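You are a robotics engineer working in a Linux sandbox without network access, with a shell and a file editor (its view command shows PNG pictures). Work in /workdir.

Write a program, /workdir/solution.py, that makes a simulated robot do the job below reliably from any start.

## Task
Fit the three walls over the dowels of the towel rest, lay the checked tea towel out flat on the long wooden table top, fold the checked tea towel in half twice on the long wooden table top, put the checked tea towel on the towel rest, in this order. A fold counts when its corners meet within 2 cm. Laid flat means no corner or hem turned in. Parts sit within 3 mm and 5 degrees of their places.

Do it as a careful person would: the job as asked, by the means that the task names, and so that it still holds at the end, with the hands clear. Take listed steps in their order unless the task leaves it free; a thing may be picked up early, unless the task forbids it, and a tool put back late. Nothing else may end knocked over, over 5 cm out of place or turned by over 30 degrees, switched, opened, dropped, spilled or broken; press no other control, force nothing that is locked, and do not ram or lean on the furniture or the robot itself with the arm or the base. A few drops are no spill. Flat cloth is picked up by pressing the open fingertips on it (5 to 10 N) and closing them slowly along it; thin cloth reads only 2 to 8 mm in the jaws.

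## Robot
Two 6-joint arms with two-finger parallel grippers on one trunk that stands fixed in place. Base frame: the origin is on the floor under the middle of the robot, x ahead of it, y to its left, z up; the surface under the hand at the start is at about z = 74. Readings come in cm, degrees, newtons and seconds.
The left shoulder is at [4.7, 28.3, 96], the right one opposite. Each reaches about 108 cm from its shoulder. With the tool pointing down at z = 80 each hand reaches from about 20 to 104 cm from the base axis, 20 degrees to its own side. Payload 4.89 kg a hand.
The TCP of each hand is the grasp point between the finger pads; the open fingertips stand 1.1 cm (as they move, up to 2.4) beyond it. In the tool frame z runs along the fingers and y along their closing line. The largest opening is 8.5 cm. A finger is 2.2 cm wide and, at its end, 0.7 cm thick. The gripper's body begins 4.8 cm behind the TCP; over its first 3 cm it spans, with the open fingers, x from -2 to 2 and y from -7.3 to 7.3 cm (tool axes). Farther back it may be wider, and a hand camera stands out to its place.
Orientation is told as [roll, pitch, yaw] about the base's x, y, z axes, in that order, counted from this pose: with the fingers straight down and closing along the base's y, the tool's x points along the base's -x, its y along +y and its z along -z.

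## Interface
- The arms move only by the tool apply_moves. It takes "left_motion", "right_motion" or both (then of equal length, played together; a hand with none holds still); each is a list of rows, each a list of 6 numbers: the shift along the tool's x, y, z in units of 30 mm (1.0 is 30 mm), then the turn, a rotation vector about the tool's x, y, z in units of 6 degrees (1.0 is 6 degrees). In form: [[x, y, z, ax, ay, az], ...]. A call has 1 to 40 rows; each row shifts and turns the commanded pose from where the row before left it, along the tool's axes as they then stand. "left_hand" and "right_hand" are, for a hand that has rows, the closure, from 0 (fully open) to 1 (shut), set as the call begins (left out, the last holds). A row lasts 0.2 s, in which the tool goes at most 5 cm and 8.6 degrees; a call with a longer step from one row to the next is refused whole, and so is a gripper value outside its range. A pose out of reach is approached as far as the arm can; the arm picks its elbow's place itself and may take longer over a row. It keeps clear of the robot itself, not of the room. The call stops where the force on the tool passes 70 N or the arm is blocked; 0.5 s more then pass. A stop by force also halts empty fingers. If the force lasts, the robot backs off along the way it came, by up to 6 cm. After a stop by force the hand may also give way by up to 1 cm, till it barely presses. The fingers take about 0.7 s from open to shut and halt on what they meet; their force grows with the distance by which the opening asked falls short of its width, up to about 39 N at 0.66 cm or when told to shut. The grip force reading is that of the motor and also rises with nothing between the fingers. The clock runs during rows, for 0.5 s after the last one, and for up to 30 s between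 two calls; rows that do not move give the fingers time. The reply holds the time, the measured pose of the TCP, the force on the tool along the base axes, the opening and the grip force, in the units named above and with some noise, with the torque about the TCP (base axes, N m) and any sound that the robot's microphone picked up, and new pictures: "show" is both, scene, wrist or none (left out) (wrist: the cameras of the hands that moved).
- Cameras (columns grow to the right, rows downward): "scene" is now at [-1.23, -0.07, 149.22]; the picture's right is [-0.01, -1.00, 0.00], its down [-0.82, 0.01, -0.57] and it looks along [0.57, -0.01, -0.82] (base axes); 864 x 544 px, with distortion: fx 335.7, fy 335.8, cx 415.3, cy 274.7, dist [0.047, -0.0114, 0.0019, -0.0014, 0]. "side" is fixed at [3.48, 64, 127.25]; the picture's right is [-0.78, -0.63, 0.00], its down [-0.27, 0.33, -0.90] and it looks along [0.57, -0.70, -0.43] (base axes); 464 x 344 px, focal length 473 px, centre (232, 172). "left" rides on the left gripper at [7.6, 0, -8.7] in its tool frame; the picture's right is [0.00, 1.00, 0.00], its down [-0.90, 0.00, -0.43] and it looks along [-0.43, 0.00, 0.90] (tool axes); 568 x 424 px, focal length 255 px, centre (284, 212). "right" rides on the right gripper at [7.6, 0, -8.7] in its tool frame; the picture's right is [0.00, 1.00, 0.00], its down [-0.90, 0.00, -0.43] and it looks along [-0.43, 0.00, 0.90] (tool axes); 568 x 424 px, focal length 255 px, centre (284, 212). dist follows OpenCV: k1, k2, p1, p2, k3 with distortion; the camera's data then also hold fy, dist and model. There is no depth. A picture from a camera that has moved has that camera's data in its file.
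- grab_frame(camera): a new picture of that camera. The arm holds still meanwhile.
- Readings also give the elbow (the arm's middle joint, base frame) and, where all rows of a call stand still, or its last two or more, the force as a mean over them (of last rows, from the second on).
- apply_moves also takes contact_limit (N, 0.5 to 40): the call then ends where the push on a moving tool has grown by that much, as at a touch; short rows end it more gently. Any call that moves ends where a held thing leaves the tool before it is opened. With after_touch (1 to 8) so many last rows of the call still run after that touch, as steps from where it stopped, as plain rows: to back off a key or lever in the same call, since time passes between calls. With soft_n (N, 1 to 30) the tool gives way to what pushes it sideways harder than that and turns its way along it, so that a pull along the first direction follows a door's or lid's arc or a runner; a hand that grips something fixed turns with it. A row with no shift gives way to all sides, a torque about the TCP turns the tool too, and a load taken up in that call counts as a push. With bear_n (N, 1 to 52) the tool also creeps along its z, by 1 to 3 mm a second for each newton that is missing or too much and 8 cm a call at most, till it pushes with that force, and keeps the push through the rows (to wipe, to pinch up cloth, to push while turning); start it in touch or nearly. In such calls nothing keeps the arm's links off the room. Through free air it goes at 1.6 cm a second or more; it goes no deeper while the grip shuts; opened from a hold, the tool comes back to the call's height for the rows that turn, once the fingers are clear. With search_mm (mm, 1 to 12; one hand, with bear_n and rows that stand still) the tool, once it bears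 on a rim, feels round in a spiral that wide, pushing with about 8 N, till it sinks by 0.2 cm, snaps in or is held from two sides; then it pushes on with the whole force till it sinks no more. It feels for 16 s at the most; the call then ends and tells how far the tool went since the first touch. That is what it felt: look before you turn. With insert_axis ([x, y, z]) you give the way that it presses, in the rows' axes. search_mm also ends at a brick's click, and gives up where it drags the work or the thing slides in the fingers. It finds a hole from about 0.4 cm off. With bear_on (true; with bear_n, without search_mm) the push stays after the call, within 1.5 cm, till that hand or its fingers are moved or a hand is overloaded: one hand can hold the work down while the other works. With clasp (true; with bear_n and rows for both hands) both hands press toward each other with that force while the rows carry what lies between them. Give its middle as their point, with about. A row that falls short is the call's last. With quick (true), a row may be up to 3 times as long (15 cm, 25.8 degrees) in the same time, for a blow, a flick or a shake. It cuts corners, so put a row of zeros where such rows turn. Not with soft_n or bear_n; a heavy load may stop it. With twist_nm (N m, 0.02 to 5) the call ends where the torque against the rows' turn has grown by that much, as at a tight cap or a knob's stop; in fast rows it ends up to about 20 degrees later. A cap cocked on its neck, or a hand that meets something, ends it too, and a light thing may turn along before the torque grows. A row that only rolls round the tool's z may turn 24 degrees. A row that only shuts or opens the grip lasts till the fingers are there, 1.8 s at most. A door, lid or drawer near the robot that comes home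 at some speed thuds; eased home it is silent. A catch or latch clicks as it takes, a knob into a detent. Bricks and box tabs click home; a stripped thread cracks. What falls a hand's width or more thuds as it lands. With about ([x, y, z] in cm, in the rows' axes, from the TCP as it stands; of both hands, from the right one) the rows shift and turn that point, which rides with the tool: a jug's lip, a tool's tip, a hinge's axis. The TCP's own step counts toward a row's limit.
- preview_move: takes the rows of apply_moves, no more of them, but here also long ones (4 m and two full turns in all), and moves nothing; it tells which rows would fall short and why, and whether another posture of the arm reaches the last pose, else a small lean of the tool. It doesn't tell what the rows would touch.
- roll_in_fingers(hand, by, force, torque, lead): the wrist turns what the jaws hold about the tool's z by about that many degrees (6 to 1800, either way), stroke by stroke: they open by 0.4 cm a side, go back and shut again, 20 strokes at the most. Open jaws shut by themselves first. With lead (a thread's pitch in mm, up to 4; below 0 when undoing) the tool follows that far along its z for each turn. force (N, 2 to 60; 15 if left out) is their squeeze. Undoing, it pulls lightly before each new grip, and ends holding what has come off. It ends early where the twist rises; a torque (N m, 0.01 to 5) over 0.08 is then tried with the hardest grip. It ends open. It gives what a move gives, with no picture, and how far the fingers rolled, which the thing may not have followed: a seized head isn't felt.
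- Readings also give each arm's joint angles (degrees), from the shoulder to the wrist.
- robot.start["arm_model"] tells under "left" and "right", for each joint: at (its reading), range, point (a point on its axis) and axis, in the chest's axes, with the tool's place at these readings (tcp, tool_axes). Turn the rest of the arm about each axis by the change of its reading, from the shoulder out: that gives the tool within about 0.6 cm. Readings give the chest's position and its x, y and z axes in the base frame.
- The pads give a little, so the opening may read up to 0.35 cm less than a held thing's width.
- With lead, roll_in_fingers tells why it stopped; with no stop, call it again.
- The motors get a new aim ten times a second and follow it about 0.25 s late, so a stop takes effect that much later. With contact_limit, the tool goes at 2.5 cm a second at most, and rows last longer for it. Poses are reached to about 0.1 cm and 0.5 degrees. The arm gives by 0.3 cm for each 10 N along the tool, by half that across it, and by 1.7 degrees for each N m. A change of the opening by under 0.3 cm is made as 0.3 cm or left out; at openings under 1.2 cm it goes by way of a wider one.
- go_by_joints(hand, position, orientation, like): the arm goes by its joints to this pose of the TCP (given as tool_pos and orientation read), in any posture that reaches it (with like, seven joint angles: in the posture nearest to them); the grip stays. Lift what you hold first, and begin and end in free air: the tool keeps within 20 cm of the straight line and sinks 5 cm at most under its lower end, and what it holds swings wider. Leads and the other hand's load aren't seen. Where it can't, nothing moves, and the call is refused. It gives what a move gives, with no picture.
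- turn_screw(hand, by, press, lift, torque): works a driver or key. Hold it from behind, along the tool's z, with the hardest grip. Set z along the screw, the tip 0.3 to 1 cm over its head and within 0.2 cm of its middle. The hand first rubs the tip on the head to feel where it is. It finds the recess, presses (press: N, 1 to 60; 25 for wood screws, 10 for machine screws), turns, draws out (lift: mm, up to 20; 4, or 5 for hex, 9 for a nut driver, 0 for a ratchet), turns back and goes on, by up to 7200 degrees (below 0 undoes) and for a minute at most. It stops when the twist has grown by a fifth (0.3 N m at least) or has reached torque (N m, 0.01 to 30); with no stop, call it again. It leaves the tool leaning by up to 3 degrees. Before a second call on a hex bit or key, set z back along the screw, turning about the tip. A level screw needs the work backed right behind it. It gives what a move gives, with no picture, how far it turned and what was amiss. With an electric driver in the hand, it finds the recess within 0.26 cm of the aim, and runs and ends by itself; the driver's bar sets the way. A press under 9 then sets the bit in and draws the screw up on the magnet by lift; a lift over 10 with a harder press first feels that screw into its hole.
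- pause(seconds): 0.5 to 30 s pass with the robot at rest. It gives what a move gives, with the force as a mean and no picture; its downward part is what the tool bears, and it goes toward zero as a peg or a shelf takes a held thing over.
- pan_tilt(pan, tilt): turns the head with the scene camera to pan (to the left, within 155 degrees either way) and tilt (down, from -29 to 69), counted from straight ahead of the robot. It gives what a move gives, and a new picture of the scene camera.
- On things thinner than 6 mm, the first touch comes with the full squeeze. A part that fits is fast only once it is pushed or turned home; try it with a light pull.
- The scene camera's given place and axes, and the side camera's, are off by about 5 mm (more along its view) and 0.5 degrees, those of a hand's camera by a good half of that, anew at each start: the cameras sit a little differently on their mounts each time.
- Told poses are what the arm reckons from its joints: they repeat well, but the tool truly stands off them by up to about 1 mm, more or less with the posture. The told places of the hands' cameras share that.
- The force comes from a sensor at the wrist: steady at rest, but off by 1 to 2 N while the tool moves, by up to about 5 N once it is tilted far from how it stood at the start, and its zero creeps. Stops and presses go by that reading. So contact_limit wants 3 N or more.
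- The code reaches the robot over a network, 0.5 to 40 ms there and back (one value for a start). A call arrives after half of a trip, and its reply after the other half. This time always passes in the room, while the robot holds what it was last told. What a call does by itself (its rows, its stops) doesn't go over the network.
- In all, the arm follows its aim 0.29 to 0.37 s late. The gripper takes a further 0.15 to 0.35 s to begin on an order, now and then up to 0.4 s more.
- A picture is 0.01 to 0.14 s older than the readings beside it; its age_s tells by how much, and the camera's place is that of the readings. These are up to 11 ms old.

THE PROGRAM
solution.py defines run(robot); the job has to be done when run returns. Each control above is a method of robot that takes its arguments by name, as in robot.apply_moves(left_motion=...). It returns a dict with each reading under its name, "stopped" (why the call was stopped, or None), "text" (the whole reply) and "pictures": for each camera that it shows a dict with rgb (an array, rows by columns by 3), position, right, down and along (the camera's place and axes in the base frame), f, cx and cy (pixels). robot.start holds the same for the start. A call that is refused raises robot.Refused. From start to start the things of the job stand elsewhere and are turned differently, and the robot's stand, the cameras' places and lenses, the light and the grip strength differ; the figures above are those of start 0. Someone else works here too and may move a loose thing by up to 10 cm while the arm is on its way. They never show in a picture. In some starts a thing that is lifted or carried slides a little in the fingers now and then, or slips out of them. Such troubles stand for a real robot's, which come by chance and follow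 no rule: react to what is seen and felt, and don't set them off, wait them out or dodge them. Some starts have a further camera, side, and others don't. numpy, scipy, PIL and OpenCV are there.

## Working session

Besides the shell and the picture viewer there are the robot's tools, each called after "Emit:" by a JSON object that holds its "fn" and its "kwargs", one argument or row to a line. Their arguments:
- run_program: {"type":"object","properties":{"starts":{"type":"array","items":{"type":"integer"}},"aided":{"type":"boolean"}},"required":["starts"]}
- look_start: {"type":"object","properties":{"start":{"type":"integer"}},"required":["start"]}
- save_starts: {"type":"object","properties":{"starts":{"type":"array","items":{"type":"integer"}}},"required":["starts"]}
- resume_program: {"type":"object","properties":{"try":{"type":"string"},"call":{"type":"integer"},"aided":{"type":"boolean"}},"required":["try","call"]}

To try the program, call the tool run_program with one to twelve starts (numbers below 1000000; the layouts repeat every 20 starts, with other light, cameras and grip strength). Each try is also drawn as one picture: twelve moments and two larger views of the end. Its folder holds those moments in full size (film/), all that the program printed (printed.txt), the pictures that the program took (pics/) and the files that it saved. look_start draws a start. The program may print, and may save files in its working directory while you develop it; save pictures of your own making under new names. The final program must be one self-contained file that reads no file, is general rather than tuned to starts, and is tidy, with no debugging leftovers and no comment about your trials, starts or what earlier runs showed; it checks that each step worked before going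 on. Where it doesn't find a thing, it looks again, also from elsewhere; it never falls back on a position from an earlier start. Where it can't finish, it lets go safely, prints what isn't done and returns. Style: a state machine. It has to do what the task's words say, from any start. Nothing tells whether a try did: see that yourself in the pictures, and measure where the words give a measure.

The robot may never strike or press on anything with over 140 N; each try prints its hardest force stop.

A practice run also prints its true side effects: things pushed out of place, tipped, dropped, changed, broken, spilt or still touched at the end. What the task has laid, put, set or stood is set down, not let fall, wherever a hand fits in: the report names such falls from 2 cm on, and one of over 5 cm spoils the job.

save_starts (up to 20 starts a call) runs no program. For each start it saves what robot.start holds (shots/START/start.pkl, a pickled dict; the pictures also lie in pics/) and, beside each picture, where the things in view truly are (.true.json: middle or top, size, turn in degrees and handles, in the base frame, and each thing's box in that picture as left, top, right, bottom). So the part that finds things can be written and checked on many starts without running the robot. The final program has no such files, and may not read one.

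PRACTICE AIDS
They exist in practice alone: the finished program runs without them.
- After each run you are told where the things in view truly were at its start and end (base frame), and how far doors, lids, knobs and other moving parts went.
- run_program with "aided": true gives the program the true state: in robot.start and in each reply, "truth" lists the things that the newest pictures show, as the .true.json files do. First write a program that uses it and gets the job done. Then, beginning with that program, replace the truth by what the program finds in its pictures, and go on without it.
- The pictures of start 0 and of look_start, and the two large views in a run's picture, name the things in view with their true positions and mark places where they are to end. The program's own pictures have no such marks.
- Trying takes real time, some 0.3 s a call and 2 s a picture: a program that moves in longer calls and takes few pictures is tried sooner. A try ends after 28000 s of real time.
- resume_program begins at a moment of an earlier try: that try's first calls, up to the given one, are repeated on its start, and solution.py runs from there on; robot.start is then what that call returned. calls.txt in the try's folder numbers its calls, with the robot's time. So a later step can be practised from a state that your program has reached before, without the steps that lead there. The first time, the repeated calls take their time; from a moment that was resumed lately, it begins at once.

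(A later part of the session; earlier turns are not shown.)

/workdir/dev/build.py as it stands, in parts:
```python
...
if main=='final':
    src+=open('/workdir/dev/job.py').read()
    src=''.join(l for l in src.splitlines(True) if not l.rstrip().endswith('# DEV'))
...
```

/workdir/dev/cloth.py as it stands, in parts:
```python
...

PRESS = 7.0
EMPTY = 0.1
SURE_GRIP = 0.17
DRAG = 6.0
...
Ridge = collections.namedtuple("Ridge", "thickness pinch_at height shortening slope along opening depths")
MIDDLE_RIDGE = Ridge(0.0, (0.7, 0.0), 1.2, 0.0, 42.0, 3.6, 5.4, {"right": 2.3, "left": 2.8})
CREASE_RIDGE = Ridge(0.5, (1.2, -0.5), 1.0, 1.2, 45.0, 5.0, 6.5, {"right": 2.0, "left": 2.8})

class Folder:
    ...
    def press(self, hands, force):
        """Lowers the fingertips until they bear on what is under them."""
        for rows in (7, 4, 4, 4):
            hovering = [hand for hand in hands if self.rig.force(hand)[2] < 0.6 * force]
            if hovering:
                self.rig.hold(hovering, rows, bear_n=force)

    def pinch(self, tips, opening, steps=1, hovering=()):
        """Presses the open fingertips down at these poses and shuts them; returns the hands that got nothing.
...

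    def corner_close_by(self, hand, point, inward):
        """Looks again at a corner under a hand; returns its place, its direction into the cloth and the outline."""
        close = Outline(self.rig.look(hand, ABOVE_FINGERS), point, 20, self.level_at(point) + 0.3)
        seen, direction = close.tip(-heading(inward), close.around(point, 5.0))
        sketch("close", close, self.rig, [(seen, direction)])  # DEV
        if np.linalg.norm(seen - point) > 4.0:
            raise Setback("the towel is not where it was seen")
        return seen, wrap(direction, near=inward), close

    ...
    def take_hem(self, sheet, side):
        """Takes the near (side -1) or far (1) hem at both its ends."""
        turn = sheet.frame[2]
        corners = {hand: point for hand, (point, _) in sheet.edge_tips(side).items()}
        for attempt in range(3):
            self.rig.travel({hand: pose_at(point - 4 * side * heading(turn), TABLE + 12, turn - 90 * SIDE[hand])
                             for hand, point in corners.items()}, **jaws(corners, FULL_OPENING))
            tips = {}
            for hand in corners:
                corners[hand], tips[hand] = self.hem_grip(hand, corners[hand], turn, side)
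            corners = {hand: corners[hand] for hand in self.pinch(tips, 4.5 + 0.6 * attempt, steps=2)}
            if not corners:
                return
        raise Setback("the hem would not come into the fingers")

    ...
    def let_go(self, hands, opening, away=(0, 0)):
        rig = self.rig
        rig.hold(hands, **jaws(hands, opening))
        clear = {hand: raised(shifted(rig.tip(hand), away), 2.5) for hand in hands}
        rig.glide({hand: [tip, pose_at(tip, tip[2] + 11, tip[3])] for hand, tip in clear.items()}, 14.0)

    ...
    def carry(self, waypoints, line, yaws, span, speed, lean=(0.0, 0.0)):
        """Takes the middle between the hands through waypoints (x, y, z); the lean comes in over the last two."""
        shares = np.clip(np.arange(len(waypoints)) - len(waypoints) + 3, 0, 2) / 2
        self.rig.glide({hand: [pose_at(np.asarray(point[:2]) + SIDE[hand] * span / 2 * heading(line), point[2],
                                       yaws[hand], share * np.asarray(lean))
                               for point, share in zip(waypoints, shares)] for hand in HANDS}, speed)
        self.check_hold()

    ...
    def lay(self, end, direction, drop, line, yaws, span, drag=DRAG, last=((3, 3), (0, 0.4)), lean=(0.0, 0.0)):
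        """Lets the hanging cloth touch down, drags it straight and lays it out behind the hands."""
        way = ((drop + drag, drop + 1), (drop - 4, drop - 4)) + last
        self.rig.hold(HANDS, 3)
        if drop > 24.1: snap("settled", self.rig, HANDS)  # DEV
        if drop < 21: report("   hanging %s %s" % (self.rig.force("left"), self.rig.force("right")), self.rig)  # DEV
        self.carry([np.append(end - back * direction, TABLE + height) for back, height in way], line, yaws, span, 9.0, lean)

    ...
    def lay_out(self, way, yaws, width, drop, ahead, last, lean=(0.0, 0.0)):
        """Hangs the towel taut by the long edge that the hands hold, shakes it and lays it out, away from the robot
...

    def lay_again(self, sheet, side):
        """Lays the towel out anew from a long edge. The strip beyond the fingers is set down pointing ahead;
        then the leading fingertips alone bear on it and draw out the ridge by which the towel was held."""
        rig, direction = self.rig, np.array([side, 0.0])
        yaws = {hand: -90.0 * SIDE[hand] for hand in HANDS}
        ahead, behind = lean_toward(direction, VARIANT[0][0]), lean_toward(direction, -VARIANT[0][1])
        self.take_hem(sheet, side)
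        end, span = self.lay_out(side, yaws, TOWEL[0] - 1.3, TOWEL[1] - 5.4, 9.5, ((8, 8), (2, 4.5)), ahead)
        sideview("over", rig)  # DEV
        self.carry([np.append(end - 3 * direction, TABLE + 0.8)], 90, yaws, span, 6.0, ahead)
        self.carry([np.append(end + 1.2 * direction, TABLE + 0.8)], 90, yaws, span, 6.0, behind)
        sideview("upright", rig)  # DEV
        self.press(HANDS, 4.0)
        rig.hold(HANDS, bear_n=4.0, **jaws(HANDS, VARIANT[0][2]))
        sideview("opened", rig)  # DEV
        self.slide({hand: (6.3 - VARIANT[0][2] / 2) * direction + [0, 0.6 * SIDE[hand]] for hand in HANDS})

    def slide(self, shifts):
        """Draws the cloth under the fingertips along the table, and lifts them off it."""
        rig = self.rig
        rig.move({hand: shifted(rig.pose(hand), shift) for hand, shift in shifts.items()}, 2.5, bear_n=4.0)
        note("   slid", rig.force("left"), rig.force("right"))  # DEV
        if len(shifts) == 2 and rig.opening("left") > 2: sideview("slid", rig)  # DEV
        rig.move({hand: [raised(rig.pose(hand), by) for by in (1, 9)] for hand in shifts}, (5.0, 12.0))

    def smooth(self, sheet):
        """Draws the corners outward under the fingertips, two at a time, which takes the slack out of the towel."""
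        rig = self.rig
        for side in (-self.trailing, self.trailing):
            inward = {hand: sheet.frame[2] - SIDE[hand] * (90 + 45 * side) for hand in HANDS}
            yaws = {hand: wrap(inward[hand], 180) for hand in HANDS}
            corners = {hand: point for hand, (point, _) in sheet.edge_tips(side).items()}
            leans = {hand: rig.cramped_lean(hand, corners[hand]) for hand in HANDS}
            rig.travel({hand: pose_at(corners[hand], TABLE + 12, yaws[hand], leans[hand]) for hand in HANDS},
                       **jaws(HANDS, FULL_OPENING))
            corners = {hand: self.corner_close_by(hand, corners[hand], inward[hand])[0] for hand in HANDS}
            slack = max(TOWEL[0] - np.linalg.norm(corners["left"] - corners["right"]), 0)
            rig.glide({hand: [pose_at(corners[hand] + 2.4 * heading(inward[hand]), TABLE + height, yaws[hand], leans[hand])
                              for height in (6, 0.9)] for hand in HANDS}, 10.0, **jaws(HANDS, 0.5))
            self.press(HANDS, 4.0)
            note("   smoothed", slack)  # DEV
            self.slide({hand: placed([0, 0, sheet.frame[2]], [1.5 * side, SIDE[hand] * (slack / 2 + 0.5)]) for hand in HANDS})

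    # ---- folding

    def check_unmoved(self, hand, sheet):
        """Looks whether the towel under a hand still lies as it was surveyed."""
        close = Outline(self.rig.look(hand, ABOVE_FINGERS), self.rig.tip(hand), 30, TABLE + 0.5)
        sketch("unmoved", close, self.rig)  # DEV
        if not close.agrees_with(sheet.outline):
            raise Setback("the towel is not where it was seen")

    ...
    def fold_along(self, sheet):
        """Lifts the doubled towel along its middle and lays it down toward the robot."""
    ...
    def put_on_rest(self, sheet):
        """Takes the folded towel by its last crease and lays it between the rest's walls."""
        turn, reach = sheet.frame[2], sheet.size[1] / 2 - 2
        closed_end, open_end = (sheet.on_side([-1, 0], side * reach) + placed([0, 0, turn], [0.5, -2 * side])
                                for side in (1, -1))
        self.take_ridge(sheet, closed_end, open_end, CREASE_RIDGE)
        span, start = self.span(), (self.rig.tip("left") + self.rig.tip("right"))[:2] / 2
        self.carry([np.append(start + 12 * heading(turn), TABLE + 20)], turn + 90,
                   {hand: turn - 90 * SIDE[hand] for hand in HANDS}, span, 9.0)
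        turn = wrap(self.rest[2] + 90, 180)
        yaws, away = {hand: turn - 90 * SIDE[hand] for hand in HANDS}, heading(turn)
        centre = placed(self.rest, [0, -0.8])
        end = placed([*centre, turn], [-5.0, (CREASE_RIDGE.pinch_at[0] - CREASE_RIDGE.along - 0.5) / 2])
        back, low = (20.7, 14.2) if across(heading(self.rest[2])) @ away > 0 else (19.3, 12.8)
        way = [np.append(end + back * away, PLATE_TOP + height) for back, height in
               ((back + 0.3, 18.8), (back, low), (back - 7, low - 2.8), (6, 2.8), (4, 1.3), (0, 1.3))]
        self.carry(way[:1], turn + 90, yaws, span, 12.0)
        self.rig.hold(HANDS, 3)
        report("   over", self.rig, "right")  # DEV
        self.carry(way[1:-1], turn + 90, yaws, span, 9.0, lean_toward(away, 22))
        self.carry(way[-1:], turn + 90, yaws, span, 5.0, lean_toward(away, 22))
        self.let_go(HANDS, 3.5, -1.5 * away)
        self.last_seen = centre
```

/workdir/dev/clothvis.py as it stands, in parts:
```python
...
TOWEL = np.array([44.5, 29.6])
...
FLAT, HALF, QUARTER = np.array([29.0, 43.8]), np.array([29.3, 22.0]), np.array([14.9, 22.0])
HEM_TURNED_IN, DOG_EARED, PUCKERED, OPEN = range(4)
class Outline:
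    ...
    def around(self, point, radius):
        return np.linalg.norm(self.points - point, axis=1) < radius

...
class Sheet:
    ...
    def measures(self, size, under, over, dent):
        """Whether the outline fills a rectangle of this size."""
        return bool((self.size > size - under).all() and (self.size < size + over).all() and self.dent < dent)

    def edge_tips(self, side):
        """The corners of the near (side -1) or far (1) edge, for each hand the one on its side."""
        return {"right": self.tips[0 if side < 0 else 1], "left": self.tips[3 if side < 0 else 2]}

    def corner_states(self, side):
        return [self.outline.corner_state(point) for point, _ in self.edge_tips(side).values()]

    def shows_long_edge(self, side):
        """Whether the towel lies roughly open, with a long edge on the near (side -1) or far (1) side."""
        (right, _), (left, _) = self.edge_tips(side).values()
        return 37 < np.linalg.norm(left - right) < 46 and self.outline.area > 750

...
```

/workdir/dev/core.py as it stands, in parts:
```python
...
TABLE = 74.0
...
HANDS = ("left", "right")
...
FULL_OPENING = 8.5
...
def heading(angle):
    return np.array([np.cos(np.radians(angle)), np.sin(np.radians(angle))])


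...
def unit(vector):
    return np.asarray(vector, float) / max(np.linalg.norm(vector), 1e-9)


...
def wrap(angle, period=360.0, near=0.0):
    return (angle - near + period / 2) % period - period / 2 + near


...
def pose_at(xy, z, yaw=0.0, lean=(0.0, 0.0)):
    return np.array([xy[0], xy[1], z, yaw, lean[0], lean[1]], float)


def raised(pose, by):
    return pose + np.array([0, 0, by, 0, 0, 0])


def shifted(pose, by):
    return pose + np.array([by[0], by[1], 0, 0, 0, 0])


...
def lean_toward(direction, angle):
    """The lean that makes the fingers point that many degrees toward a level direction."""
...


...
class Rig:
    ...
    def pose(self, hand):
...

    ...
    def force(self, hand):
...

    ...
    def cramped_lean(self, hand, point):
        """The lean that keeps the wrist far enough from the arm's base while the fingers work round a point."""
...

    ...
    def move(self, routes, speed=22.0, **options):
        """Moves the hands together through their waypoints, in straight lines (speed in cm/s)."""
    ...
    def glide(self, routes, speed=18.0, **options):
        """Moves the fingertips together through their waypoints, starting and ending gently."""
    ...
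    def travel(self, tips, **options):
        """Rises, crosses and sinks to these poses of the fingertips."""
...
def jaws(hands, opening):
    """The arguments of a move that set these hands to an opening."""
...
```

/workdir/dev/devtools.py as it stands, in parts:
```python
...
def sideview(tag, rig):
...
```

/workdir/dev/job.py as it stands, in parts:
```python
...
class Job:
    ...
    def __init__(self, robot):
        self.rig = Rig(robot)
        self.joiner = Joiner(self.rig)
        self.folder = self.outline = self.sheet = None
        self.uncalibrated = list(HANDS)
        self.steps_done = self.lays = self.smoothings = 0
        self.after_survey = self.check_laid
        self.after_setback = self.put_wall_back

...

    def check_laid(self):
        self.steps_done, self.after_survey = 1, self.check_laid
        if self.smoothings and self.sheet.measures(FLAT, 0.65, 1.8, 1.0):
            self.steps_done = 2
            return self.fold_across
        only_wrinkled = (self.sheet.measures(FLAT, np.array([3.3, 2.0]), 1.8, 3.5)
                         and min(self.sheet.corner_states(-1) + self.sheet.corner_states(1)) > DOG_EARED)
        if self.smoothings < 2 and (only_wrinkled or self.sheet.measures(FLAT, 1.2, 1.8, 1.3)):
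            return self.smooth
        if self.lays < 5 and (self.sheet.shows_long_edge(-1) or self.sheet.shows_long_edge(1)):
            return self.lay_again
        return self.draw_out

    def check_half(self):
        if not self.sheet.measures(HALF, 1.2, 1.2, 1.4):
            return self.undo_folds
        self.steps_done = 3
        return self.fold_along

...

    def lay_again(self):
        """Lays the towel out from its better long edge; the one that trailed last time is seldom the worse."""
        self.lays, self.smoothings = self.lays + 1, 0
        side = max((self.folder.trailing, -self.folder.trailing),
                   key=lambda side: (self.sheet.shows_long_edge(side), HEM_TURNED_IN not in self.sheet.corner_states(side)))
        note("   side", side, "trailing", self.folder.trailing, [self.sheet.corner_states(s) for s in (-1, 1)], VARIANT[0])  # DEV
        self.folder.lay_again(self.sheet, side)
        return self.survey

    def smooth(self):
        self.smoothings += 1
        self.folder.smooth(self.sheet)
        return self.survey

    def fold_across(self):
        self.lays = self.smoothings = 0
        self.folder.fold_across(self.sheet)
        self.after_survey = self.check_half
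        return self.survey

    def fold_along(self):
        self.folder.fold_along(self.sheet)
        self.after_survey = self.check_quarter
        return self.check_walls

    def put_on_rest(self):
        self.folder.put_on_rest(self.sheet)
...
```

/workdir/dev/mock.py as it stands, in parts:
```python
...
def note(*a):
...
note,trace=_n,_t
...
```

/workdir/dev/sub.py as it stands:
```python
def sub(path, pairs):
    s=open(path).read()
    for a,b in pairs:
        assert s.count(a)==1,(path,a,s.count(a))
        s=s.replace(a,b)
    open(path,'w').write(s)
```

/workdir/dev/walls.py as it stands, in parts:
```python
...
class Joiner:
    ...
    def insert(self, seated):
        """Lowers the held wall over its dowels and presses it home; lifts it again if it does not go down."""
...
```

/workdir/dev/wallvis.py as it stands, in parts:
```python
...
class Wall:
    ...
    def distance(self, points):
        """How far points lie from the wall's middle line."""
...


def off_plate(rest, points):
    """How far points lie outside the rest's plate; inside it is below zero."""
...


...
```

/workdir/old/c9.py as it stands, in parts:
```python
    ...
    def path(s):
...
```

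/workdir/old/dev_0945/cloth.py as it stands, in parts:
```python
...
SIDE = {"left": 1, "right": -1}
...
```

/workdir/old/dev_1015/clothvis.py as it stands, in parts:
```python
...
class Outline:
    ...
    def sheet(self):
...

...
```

View /workdir/v/a.png

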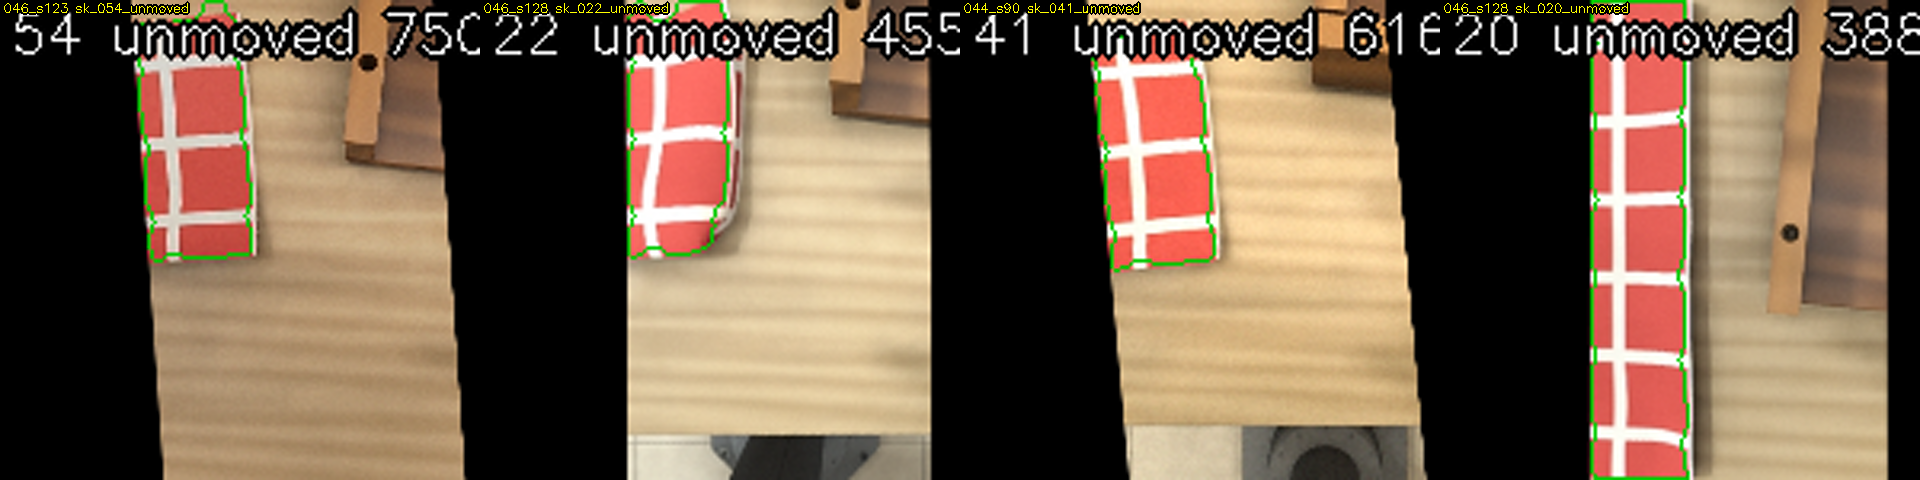

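```bash
cd /workdir && cp -r dev old/dev_1600 && python3 - <<'E'
import sys; sys.path.insert(0,'dev')
from sub import sub
s=open('dev/cloth.py').read()
a=s.index('    def lay_again(self, sheet, side):'); b=s.index('    # ---- folding')
new='''    def lay_again(self, sheet, side):
        """Lays the towel out anew from a long edge. The strip beyond the fingers is set down pointing ahead;
        the ridge by which the towel was held stays behind it as a pleat."""
        direction = np.array([side, 0.0])
        yaws, ahead = {hand: -90.0 * SIDE[hand] for hand in HANDS}, lean_toward(direction, 45)
        self.take_hem(sheet, side)
        end, span = self.lay_out(side, yaws, TOWEL[0] - 1.3, TOWEL[1] - 7.0, 6.0, ((7, 9), (0, 5)), ahead)
        for forward, height in ((-2.3, 1.7), (1.5, 1.4)):
            self.carry([np.append(end + forward * direction, TABLE + height)], 90, yaws, span, 6.0, ahead)
        sideview("down", self.rig)  # DEV
        self.let_go(HANDS, 2.0, -2.5 * direction)

    def pull_apart(self, sheet, sides, length, beyond):
        """Draws two corners (hand -> near or far side) apart under the fingertips, this far beyond their due distance."""
        rig, turn = self.rig, sheet.frame[2]
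        inward = {hand: turn - SIDE[hand] * (90 + 45 * sides[hand]) for hand in HANDS}
        yaws = {hand: wrap(inward[hand], 180) for hand in HANDS}
        corners = {hand: sheet.edge_tips(sides[hand])[hand][0] for hand in HANDS}
        leans = {hand: rig.cramped_lean(hand, corners[hand]) for hand in HANDS}
        rig.travel({hand: pose_at(corners[hand], TABLE + 12, yaws[hand], leans[hand]) for hand in HANDS},
                   **jaws(HANDS, FULL_OPENING))
        corners = {hand: self.corner_close_by(hand, corners[hand], inward[hand], 5.5)[0] for hand in HANDS}
        line = corners["left"] - corners["right"]
        pull = (max(length - np.linalg.norm(line), 0) + beyond) / 2 * unit(line)
        drift = 0.75 * sum(sides.values()) * heading(turn)
        drift[1] += np.clip(3.0 - off_plate(self.rest, corners["right"] + drift - pull), 0, 4)
        rig.glide({hand: [pose_at(corners[hand] + 2.3 * heading(inward[hand]), TABLE + height, yaws[hand], leans[hand])
                          for height in (6, 1.0)] for hand in HANDS}, 10.0, **jaws(HANDS, 0.5))
        self.press(HANDS, STROKE)
        rig.move({hand: shifted(rig.pose(hand), drift + SIDE[hand] * pull) for hand in HANDS}, 2.5, bear_n=STROKE)
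        note("   smoothed", float(length - np.linalg.norm(line)), rig.force("left"), rig.force("right"))  # DEV
        rig.move({hand: [raised(rig.pose(hand), by) for by in (1, 9)] for hand in HANDS}, (5.0, 12.0))

    def pull_diagonals(self, sheet):
        """Opens pleats across the towel; the fingertips slide on over the corners and press them flat."""
        for side in (-1, 1):
            self.pull_apart(sheet, {"left": side, "right": -side}, np.linalg.norm(TOWEL), 3.2)

    def pull_hems(self, sheet):
        """Takes the slack out of both long hems."""
        for side in (-self.trailing, self.trailing):
            self.pull_apart(sheet, {"left": side, "right": side}, TOWEL[0], 1.5)

'''
open('dev/cloth.py','w').write(s[:a]+new+s[b:])
sub('dev/cloth.py',[
('PRESS = 7.0\n','PRESS = 7.0\nSTROKE = 5.0\n'),
('Ridge(0.0, (0.7, 0.0),','Ridge(0.0, (0.3, 0.0),'),
('Ridge(0.5, (1.2, -0.5),','Ridge(0.5, (1.1, -0.5),'),
('def corner_close_by(self, hand, point, inward):','def corner_close_by(self, hand, point, inward, leeway=4.0):'),
('close.around(point, 5.0))','close.around(point, leeway + 1))'),
('if np.linalg.norm(seen - point) > 4.0:','if np.linalg.norm(seen - point) > leeway:'),
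('self.pinch(tips, 4.5 + 0.6 * attempt, steps=2)','self.pinch(tips, 5.1 + 0.4 * attempt, steps=2)'),
('if drop > 24.1: snap','if drop > 22.5: snap'),
('(back - 7, low - 2.8)','(back - 7.5, low - 2.9)'),
])
sub('dev/clothvis.py',[
('''    def shows_long_edge(self, side):''','''    def narrowest(self):
        """The length of the shorter of the two sides that run from near to far."""
        return np.linalg.norm(self.corners[[0, 3]] - self.corners[[1, 2]], axis=1).min()

    def shows_long_edge(self, side):''')])
s=open('dev/job.py').read()
a=s.index('    def check_laid(self):'); b=s.index('    def check_half(self):')
s=s[:a]+'''    def check_laid(self):
        sheet, self.steps_done, self.after_survey = self.sheet, 1, self.check_laid
        if self.pulls[-1:] == [self.pull_hems] and sheet.measures(FLAT, 0.65, 1.8, 1.0):
            self.steps_done = 2
            return self.fold_across
        corners = sheet.corner_states(-1) + sheet.corner_states(1)
        gaining, self.area = self.outline.area > self.area + 8, self.outline.area
        only_pleated = min(corners) > DOG_EARED and sheet.measures(FLAT, np.array([10.5, 4.0]), 2.2, 6.5)
        note("   corners", corners, "narrow %.1f" % sheet.narrowest())  # DEV
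        if (only_pleated or sheet.measures(FLAT, 1.2, 1.8, 1.3)) and len(self.pulls) < (7 if gaining else 2):
            return self.pull_diagonals if not self.pulls or sheet.narrowest() < 27.3 else self.pull_hems
        self.dog_ears = self.dog_ears + 1 if DOG_EARED in corners else 0
        if self.lays < 5 and self.dog_ears < 3 and (sheet.shows_long_edge(-1) or sheet.shows_long_edge(1)):
            return self.lay_again
        return self.draw_out

'''+s[b:]
a=s.index('    def lay_again(self):'); b=s.index('    def fold_along(self):')
s=s[:a]+'''    def lay_again(self):
        """Lays the towel out from its better long edge; the one that trailed last time is seldom the worse."""
        self.lays, self.pulls = self.lays + 1, []
        side = max((self.folder.trailing, -self.folder.trailing),
                   key=lambda side: (self.sheet.shows_long_edge(side), min(*self.sheet.corner_states(side), PUCKERED)))
        note("   side", side, "trailing", self.folder.trailing)  # DEV
        self.folder.lay_again(self.sheet, side)
        return self.survey

    def pull_diagonals(self):
        self.pulls.append(self.pull_diagonals)
        self.folder.pull_diagonals(self.sheet)
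        return self.survey

    def pull_hems(self):
        self.pulls.append(self.pull_hems)
        self.folder.pull_hems(self.sheet)
        return self.survey

    def fold_across(self):
        self.lays, self.dog_ears, self.pulls = 0, 0, []
        self.folder.fold_across(self.sheet)
        self.after_survey = self.check_half
        return self.survey

'''+s[b:]
s=s.replace('self.steps_done = self.lays = self.smoothings = 0\n','self.steps_done = self.lays = self.dog_ears = self.area = 0\n        self.pulls = []\n')
s=s.replace('        self.lays = self.smoothings = 0\n','        self.lays, self.dog_ears, self.pulls = 0, 0, []\n')
open('dev/job.py','w').write(s)
E
grep -n "smooth" dev/job.py dev/cloth.py dev/mock.py; cat dev/mock.py
```

```text
dev/cloth.py:354:        note("   smoothed", float(length - np.linalg.norm(line)), rig.force("left"), rig.force("right"))  # DEV
dev/mock.py:72:        stage('smooth',rect(f.middle,(29,44),3),lambda o:f.smooth(Sheet(o)),3)
"""kinematic mock with a painted towel, to catch python errors and check reach"""
import pickle, sys, numpy as np, cv2
from scipy.spatial.transform import Rotation as R
src=''.join(open(f'/workdir/dev/{p}.py').read() for p in ['core','wallvis','walls','clothvis','cloth'])
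exec(compile(src,'all.py','exec'))
np.set_printoptions(precision=1, suppress=True, linewidth=220)
VERB=[False]
def note(*a):
    if VERB[0]: print(*a)
def trace(rig,c,a):
    if VERB[0]: print('   %5.1f'%rig.now['time'],[len(a[k]) for k in a if k.endswith('motion')],rig.tip('left'),rig.tip('right'),{k:v for k,v in a.items() if not k.endswith('motion')})
import os; os.makedirs('/tmp/mock',exist_ok=True); os.chdir('/tmp/mock'); os.system('rm -f /tmp/mock/sk_*')
_n,_t=note,trace
exec(open('/workdir/dev/devtools.py').read())
note,trace=_n,_t
class Mock:
    class Refused(Exception): pass
    def __init__(s,n):
        s.start=pickle.load(open(f'/workdir/shots/{n}/start.pkl','rb')); s.now=dict(s.start); s.poly=None; s.gridturn=0; s.mind=99
    def axes(s,h): return R.from_euler('xyz',s.now[h+'_orientation'],degrees=True).as_matrix()@TOOL_DOWN
    def apply_moves(s,**a):
        s.now=dict(s.now); s.now['stopped']=None
        n=0
        for h in HANDS:
            if h+'_motion' not in a: continue
            A=s.axes(h); p=np.array(s.now[h+'_tool_pos'],float); rows=a[h+'_motion']; n=len(rows)
            assert 1<=n<=40
            if 'contact_limit' in a and len([k for k in a if k.endswith('motion')])==2: rows=rows[:max(1,int(len(rows)*0.45))]
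            for r in rows:
                r=np.array(r); assert np.linalg.norm(r[:3])*3<=(15 if a.get('quick') else 5) and np.linalg.norm(r[3:])*6<=8.6,r
                p=p+A@r[:3]*3; A=A@R.from_rotvec(r[3:]*6,degrees=True).as_matrix()
            s.now[h+'_ft_force']=[0,0,0]
            if 'bear_n' in a: s.now[h+'_ft_force']=[0,0,7]
            s.now[h+'_tool_pos']=p.tolist(); s.now[h+'_orientation']=R.from_matrix(A@TOOL_DOWN).as_euler('xyz',degrees=True).tolist()
            if h+'_hand' in a: s.now[h+'_grip_width']=max(8.5*(1-a[h+'_hand']),0.3)
        s.now['time']+=0.5+0.2*n
        return s.now
    def grab_frame(s,camera):
        if camera=='scene': pic=dict(s.start['pictures']['scene'])
        else:
            A=s.axes(camera); pic=dict(position=np.array(s.now[camera+'_tool_pos'])+A@CAMERA_IN_TOOL,right=A@[0,1,0],down=A@[-.9026,0,-.4305],along=A@[-.4305,0,.9026],f=255,cx=284,cy=212,rgb=np.zeros((424,568,3),np.uint8))
        v=View(pic); H,W=pic['rgb'].shape[:2]; px=np.dstack(np.meshgrid(np.arange(W),np.arange(H))).reshape(-1,2)
        q=v.on_level(px,74.3); img=np.tile(np.array([200,170,125],np.uint8),(H*W,1))
        m=np.zeros((1000,1000),np.uint8); cv2.fillPoly(m,[np.round((np.array(s.poly)+[0,100])*5).astype(np.int32)],1)
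        c=np.clip(np.round((q+[0,100])*5),0,999).astype(int); inside=m[c[:,1],c[:,0]]>0
        l=placed([0,0,-s.gridturn],q-s.poly[0]); white=(np.abs(l%5-2.5)<0.45).any(1)
        img[inside]=[190,50,50]; img[inside&white]=[230,225,220]
        pic['rgb']=img.reshape(H,W,3); return {'pictures':{camera:pic}}
def rect(c,size,turn=0): return placed([*c,turn],QUADRANTS*np.array(size)/2)
if __name__=='__main__':
    import json
    for n in map(int,sys.argv[1].split(',')):
        VERB[0]=len(sys.argv)>2
        m=Mock(n); rig=Rig(m)
        T=json.load(open(f'/workdir/shots/{n}/pics/000_scene.true.json')); T=T if isinstance(T,list) else T['things']
        t=[t for t in T if t['name']=='towel rest'][0]; rest=np.array([*t['centre'][:2],t['yaw']])
        edge=find_table_edge(View(m.start['pictures']['scene']),rest); f=Folder(rig,rest,edge); print(n,'edge',edge,'middle',f.middle,'rest',rest)
        def stage(name,poly,fn,gt=0):
            m.poly=np.array(poly); m.gridturn=gt; t0=rig.now['time']
            if VERB[0]: print('==',name)
            try: o=f.survey(); fn(o); print('  ',name,'ok %.0f s'%(rig.now['time']-t0))
            except Setback as e: print('  ',name,'SETBACK',e)
        x,y=f.drag_lane(),f.middle[1]
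        stage('draw',rect((edge+20,20),(20,25),20),lambda o:f.draw_out(f.handiest_tip(o),2.5))
        stage('diag',[(x,y+18),(x+9,y+6),(x+5,y-12),(x,y-22),(x-7,y-10),(x-8,y+6)],f.lay_diagonal)
        e=f.middle-[15,3]
        stage('open',[e+[0,-26],e+[23,-11],e+[16,0],e+[23,11],e+[0,26]],f.open_out,33)
        PROFILE[0]=True
        stage('again',rect(f.middle,(30,45),3),lambda o:f.lay_again(Sheet(o),-1),3)
        stage('again+',rect(f.middle,(30,45),3),lambda o:f.lay_again(Sheet(o),1),3)
        f.trailing=-f.trailing
        stage('smooth',rect(f.middle,(29,44),3),lambda o:f.smooth(Sheet(o)),3)
        pass
        stage('across',rect(f.middle,(30,45),3),lambda o:f.fold_across(Sheet(o)),3)
        stage('along',rect(f.middle-[0,10],(30,22),2),lambda o:f.fold_along(Sheet(o)),2)
        f.put_down()
        stage('put',rect([max(edge+13,46)+4,f.middle[1]-10] if edge>27 else [55,f.middle[1]],(15,22),2),lambda o:f.put_on_rest(Sheet(o)),2)
```

```bash
cd /workdir && wc -l dev/*.py solution.py && sed -n 1,120p dev/mock.py && cat dev/j1.py && cat dev/build.py
```

```text
    12 dev/build.py
   469 dev/cloth.py
   116 dev/clothvis.py
   358 dev/core.py
    10 dev/cz.py
   109 dev/devtools.py
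    20 dev/folds.py
     2 dev/j1.py
    15 dev/j2.py
   190 dev/job.py
    46 dev/k1.py
     9 dev/last.py
    28 dev/lg.py
    77 dev/mock.py
    20 dev/mont.py
     7 dev/off.py
    19 dev/p1.py
    26 dev/pairs.py
    11 dev/sk.py
     6 dev/sub.py
    15 dev/t_corner.py
    26 dev/t_edge.py
    26 dev/t_sheet.py
    19 dev/t_stray.py
    12 dev/w1.py
    37 dev/w2.py
   334 dev/walls.py
   291 dev/wallvis.py
     9 dev/wr.py
    22 dev/x1.py
    30 dev/x2.py
    32 dev/x3.py
    45 dev/x4.py
    17 dev/xlib.py
    20 dev/zoomc.py
  1876 solution.py
  4361 total
"""kinematic mock with a painted towel, to catch python errors and check reach"""
import pickle, sys, numpy as np, cv2
from scipy.spatial.transform import Rotation as R
src=''.join(open(f'/workdir/dev/{p}.py').read() for p in ['core','wallvis','walls','clothvis','cloth'])
exec(compile(src,'all.py','exec'))
np.set_printoptions(precision=1, suppress=True, linewidth=220)
VERB=[False]
def note(*a):
    if VERB[0]: print(*a)
def trace(rig,c,a):
    if VERB[0]: print('   %5.1f'%rig.now['time'],[len(a[k]) for k in a if k.endswith('motion')],rig.tip('left'),rig.tip('right'),{k:v for k,v in a.items() if not k.endswith('motion')})
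import os; os.makedirs('/tmp/mock',exist_ok=True); os.chdir('/tmp/mock'); os.system('rm -f /tmp/mock/sk_*')
_n,_t=note,trace
exec(open('/workdir/dev/devtools.py').read())
note,trace=_n,_t
class Mock:
    class Refused(Exception): pass
    def __init__(s,n):
        s.start=pickle.load(open(f'/workdir/shots/{n}/start.pkl','rb')); s.now=dict(s.start); s.poly=None; s.gridturn=0; s.mind=99
    def axes(s,h): return R.from_euler('xyz',s.now[h+'_orientation'],degrees=True).as_matrix()@TOOL_DOWN
    def apply_moves(s,**a):
        s.now=dict(s.now); s.now['stopped']=None
        n=0
        for h in HANDS:
            if h+'_motion' not in a: continue
            A=s.axes(h); p=np.array(s.now[h+'_tool_pos'],float); rows=a[h+'_motion']; n=len(rows)
            assert 1<=n<=40
            if 'contact_limit' in a and len([k for k in a if k.endswith('motion')])==2: rows=rows[:max(1,int(len(rows)*0.45))]
            for r in rows:
                r=np.array(r); assert np.linalg.norm(r[:3])*3<=(15 if a.get('quick') else 5) and np.linalg.norm(r[3:])*6<=8.6,r
                p=p+A@r[:3]*3; A=A@R.from_rotvec(r[3:]*6,degrees=True).as_matrix()
            s.now[h+'_ft_force']=[0,0,0]
            if 'bear_n' in a: s.now[h+'_ft_force']=[0,0,7]
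            s.now[h+'_tool_pos']=p.tolist(); s.now[h+'_orientation']=R.from_matrix(A@TOOL_DOWN).as_euler('xyz',degrees=True).tolist()
            if h+'_hand' in a: s.now[h+'_grip_width']=max(8.5*(1-a[h+'_hand']),0.3)
        s.now['time']+=0.5+0.2*n
        return s.now
    def grab_frame(s,camera):
        if camera=='scene': pic=dict(s.start['pictures']['scene'])
        else:
            A=s.axes(camera); pic=dict(position=np.array(s.now[camera+'_tool_pos'])+A@CAMERA_IN_TOOL,right=A@[0,1,0],down=A@[-.9026,0,-.4305],along=A@[-.4305,0,.9026],f=255,cx=284,cy=212,rgb=np.zeros((424,568,3),np.uint8))
        v=View(pic); H,W=pic['rgb'].shape[:2]; px=np.dstack(np.meshgrid(np.arange(W),np.arange(H))).reshape(-1,2)
        q=v.on_level(px,74.3); img=np.tile(np.array([200,170,125],np.uint8),(H*W,1))
        m=np.zeros((1000,1000),np.uint8); cv2.fillPoly(m,[np.round((np.array(s.poly)+[0,100])*5).astype(np.int32)],1)
        c=np.clip(np.round((q+[0,100])*5),0,999).astype(int); inside=m[c[:,1],c[:,0]]>0
        l=placed([0,0,-s.gridturn],q-s.poly[0]); white=(np.abs(l%5-2.5)<0.45).any(1)
        img[inside]=[190,50,50]; img[inside&white]=[230,225,220]
        pic['rgb']=img.reshape(H,W,3); return {'pictures':{camera:pic}}
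def rect(c,size,turn=0): return placed([*c,turn],QUADRANTS*np.array(size)/2)
if __name__=='__main__':
    import json
    for n in map(int,sys.argv[1].split(',')):
        VERB[0]=len(sys.argv)>2
        m=Mock(n); rig=Rig(m)
        T=json.load(open(f'/workdir/shots/{n}/pics/000_scene.true.json')); T=T if isinstance(T,list) else T['things']
        t=[t for t in T if t['name']=='towel rest'][0]; rest=np.array([*t['centre'][:2],t['yaw']])
        edge=find_table_edge(View(m.start['pictures']['scene']),rest); f=Folder(rig,rest,edge); print(n,'edge',edge,'middle',f.middle,'rest',rest)
        def stage(name,poly,fn,gt=0):
            m.poly=np.array(poly); m.gridturn=gt; t0=rig.now['time']
            if VERB[0]: print('==',name)
            try: o=f.survey(); fn(o); print('  ',name,'ok %.0f s'%(rig.now['time']-t0))
            except Setback as e: print('  ',name,'SETBACK',e)
        x,y=f.drag_lane(),f.middle[1]
        stage('draw',rect((edge+20,20),(20,25),20),lambda o:f.draw_out(f.handiest_tip(o),2.5))
        stage('diag',[(x,y+18),(x+9,y+6),(x+5,y-12),(x,y-22),(x-7,y-10),(x-8,y+6)],f.lay_diagonal)
        e=f.middle-[15,3]
        stage('open',[e+[0,-26],e+[23,-11],e+[16,0],e+[23,11],e+[0,26]],f.open_out,33)
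        PROFILE[0]=True
        stage('again',rect(f.middle,(30,45),3),lambda o:f.lay_again(Sheet(o),-1),3)
        stage('again+',rect(f.middle,(30,45),3),lambda o:f.lay_again(Sheet(o),1),3)
        f.trailing=-f.trailing
        stage('smooth',rect(f.middle,(29,44),3),lambda o:f.smooth(Sheet(o)),3)
        pass
        stage('across',rect(f.middle,(30,45),3),lambda o:f.fold_across(Sheet(o)),3)
        stage('along',rect(f.middle-[0,10],(30,22),2),lambda o:f.fold_along(Sheet(o)),2)
        f.put_down()
        stage('put',rect([max(edge+13,46)+4,f.middle[1]-10] if edge>27 else [55,f.middle[1]],(15,22),2),lambda o:f.put_on_rest(Sheet(o)),2)
TIME_LIMIT = 900
PROFILE[0] = True
import sys,re
parts=['core','wallvis','walls','clothvis','cloth']
main=sys.argv[1]
src=''.join(open(f'/workdir/dev/{p}.py').read() for p in parts)
if main=='final':
    src+=open('/workdir/dev/job.py').read()
    src=''.join(l for l in src.splitlines(True) if not l.rstrip().endswith('# DEV'))
else:
    src+=open('/workdir/dev/job.py').read() if main.startswith('j') else ''
    src+='\n\n'+open('/workdir/dev/devtools.py').read()+open('/workdir/dev/xlib.py').read()+open(f'/workdir/dev/{main}.py').read()+'\n'+'\n'.join(sys.argv[2:])+'\n'
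compile(src,'solution.py','exec')
open('/workdir/solution.py','w').write(src)
```

```bash
cd /workdir && cat dev/job.py
```

```text
# ---------------------------------------------------------------- the job

TIME_LIMIT = 3000.0
MOST_FAILURES = 8
STEPS = ("fitting the walls", "laying the towel flat", "the first fold", "the second fold", "putting the towel on the rest")


class Job:
    """The state machine: each state does one thing and returns the state that follows, or None at the end."""

    def __init__(self, robot):
        self.rig = Rig(robot)
        self.joiner = Joiner(self.rig)
        self.folder = self.outline = self.sheet = None
        self.uncalibrated = list(HANDS)
        self.steps_done = self.lays = self.dog_ears = self.area = 0
        self.pulls = []
        self.after_survey = self.check_laid
        self.after_setback = self.put_wall_back

    # ---- the walls

    def locate_rest(self):
        if self.joiner.frame is None:
            self.joiner.find_rest()
        return self.calibrate if self.uncalibrated else self.check_walls

    def calibrate(self):
        self.joiner.calibrate_camera(self.uncalibrated[0])
        self.uncalibrated.pop(0)
        return self.locate_rest

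    def check_walls(self):
        self.after_setback = self.put_wall_back
        self.joiner.inspect()
        if len(self.joiner.fitted) < len(SEATS):
            self.steps_done, self.after_survey = 0, self.check_laid
            return self.fit_wall
        self.folder = self.folder or Folder(self.rig, self.joiner.frame, self.joiner.edge)
        self.folder.rest = self.joiner.frame
        self.steps_done = max(self.steps_done, 1)
        return self.clear_hands if self.steps_done == len(STEPS) else self.survey

    def fit_wall(self):
        self.joiner.fit_next_wall()
        return self.check_walls

    # ---- judging the towel

    def survey(self):
        self.after_setback = self.put_towel_down
        self.outline = self.folder.survey()
        self.sheet = Sheet(self.outline)
        note("sheet", self.sheet.size, "dent", float(self.sheet.dent), self.sheet.frame, "area", self.outline.area)  # DEV
        return self.after_survey

    def check_laid(self):
        sheet, self.steps_done, self.after_survey = self.sheet, 1, self.check_laid
        if self.pulls[-1:] == [self.pull_hems] and sheet.measures(FLAT, 0.65, 1.8, 1.0):
            self.steps_done = 2
            return self.fold_across
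        corners = sheet.corner_states(-1) + sheet.corner_states(1)
        gaining, self.area = self.outline.area > self.area + 8, self.outline.area
        only_pleated = min(corners) > DOG_EARED and sheet.measures(FLAT, np.array([10.5, 4.0]), 2.2, 6.5)
        note("   corners", corners, "narrow %.1f" % sheet.narrowest())  # DEV
        if (only_pleated or sheet.measures(FLAT, 1.2, 1.8, 1.3)) and len(self.pulls) < (7 if gaining else 2):
            return self.pull_diagonals if not self.pulls or sheet.narrowest() < 27.3 else self.pull_hems
        self.dog_ears = self.dog_ears + 1 if DOG_EARED in corners else 0
        if self.lays < 5 and self.dog_ears < 3 and (sheet.shows_long_edge(-1) or sheet.shows_long_edge(1)):
            return self.lay_again
        return self.draw_out

    def check_half(self):
        if not self.sheet.measures(HALF, 1.2, 1.2, 1.4):
            return self.undo_folds
        self.steps_done = 3
        return self.fold_along

    def check_quarter(self):
        if not self.sheet.measures(QUARTER, 1.2, 0.95, 2.7):
            return self.undo_folds
        self.steps_done = 4
        return self.put_on_rest

    def check_put(self):
        if off_plate(self.folder.rest, self.sheet.corners).max() > 0 or not self.sheet.measures(QUARTER, 1.6, 1.1, 2.9):
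            return self.undo_folds
        self.steps_done = 5
        return self.check_walls

    # ---- handling the towel

    def draw_out(self):
        self.lays, self.dog_ears, self.pulls = 0, 0, []
        self.folder.draw_out(self.folder.handiest_tip(self.outline), 2.5)
        self.after_survey = self.double_over
        return self.survey

    def undo_folds(self):
        """Draws a towel whose layers still lie together out by the corner where they are open."""
        if self.outline.area > 0.55 * TOWEL.prod() or self.sheet.dent > 4:
            return self.check_laid
        self.steps_done, self.after_survey = 1, self.check_laid
        self.folder.draw_out(self.sheet.tips[2], 4.2)
        self.after_survey = self.double_over
        return self.survey

    def double_over(self):
        self.after_survey = self.check_laid
        if self.folder.lay_diagonal(self.outline) > TOWEL[0]:
            self.after_survey = self.open_out
        return self.survey

    def open_out(self):
        self.after_survey = self.check_laid
        self.folder.open_out(self.outline)
        return self.survey

    def lay_again(self):
        """Lays the towel out from its better long edge; the one that trailed last time is seldom the worse."""
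        self.lays, self.pulls = self.lays + 1, []
        side = max((self.folder.trailing, -self.folder.trailing),
                   key=lambda side: (self.sheet.shows_long_edge(side), min(*self.sheet.corner_states(side), PUCKERED)))
        note("   side", side, "trailing", self.folder.trailing)  # DEV
        self.folder.lay_again(self.sheet, side)
        return self.survey

    def pull_diagonals(self):
        self.pulls.append(self.pull_diagonals)
        self.folder.pull_diagonals(self.sheet)
        return self.survey

    def pull_hems(self):
        self.pulls.append(self.pull_hems)
        self.folder.pull_hems(self.sheet)
        return self.survey

    def fold_across(self):
        self.lays, self.dog_ears, self.pulls = 0, 0, []
        self.folder.fold_across(self.sheet)
        self.after_survey = self.check_half
        return self.survey

    def fold_along(self):
        self.folder.fold_along(self.sheet)
        self.after_survey = self.check_quarter
        return self.check_walls

    def put_on_rest(self):
        self.folder.put_on_rest(self.sheet)
        self.after_survey = self.check_put
        return self.survey

    # ---- setbacks and the end

    def put_wall_back(self):
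        self.joiner.put_back()
        return self.locate_rest

    def put_towel_down(self):
        self.folder.put_down()
        return self.survey

    def give_up(self):
        self.after_setback()
        return self.clear_hands

    def clear_hands(self):
        self.rig.travel(PARKING, **jaws(HANDS, FULL_OPENING))


def run(robot):
    job, failures = Job(robot), collections.Counter()
    state = job.locate_rest
    while state is not None and failures[job.give_up] + failures[job.clear_hands] < 3:
        if state != job.clear_hands and (max(failures.values(), default=0) >= MOST_FAILURES
                                         or job.rig.now["time"] > TIME_LIMIT):
            state = job.give_up
        try:
            note("STATE", state.__name__)  # DEV
            following = state()
            failures[state], state = 0, following
        except (Setback, ValueError) as setback:
            print(f"Setback in {state.__name__}: {setback}")
            note("SETBACK", state.__name__, setback); oops(setback)  # DEV
            failures[state] += 1
            state = job.after_setback
    print("Not done: " + ", ".join(STEPS[job.steps_done:]) if job.steps_done < len(STEPS) else "The job is done.")
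```

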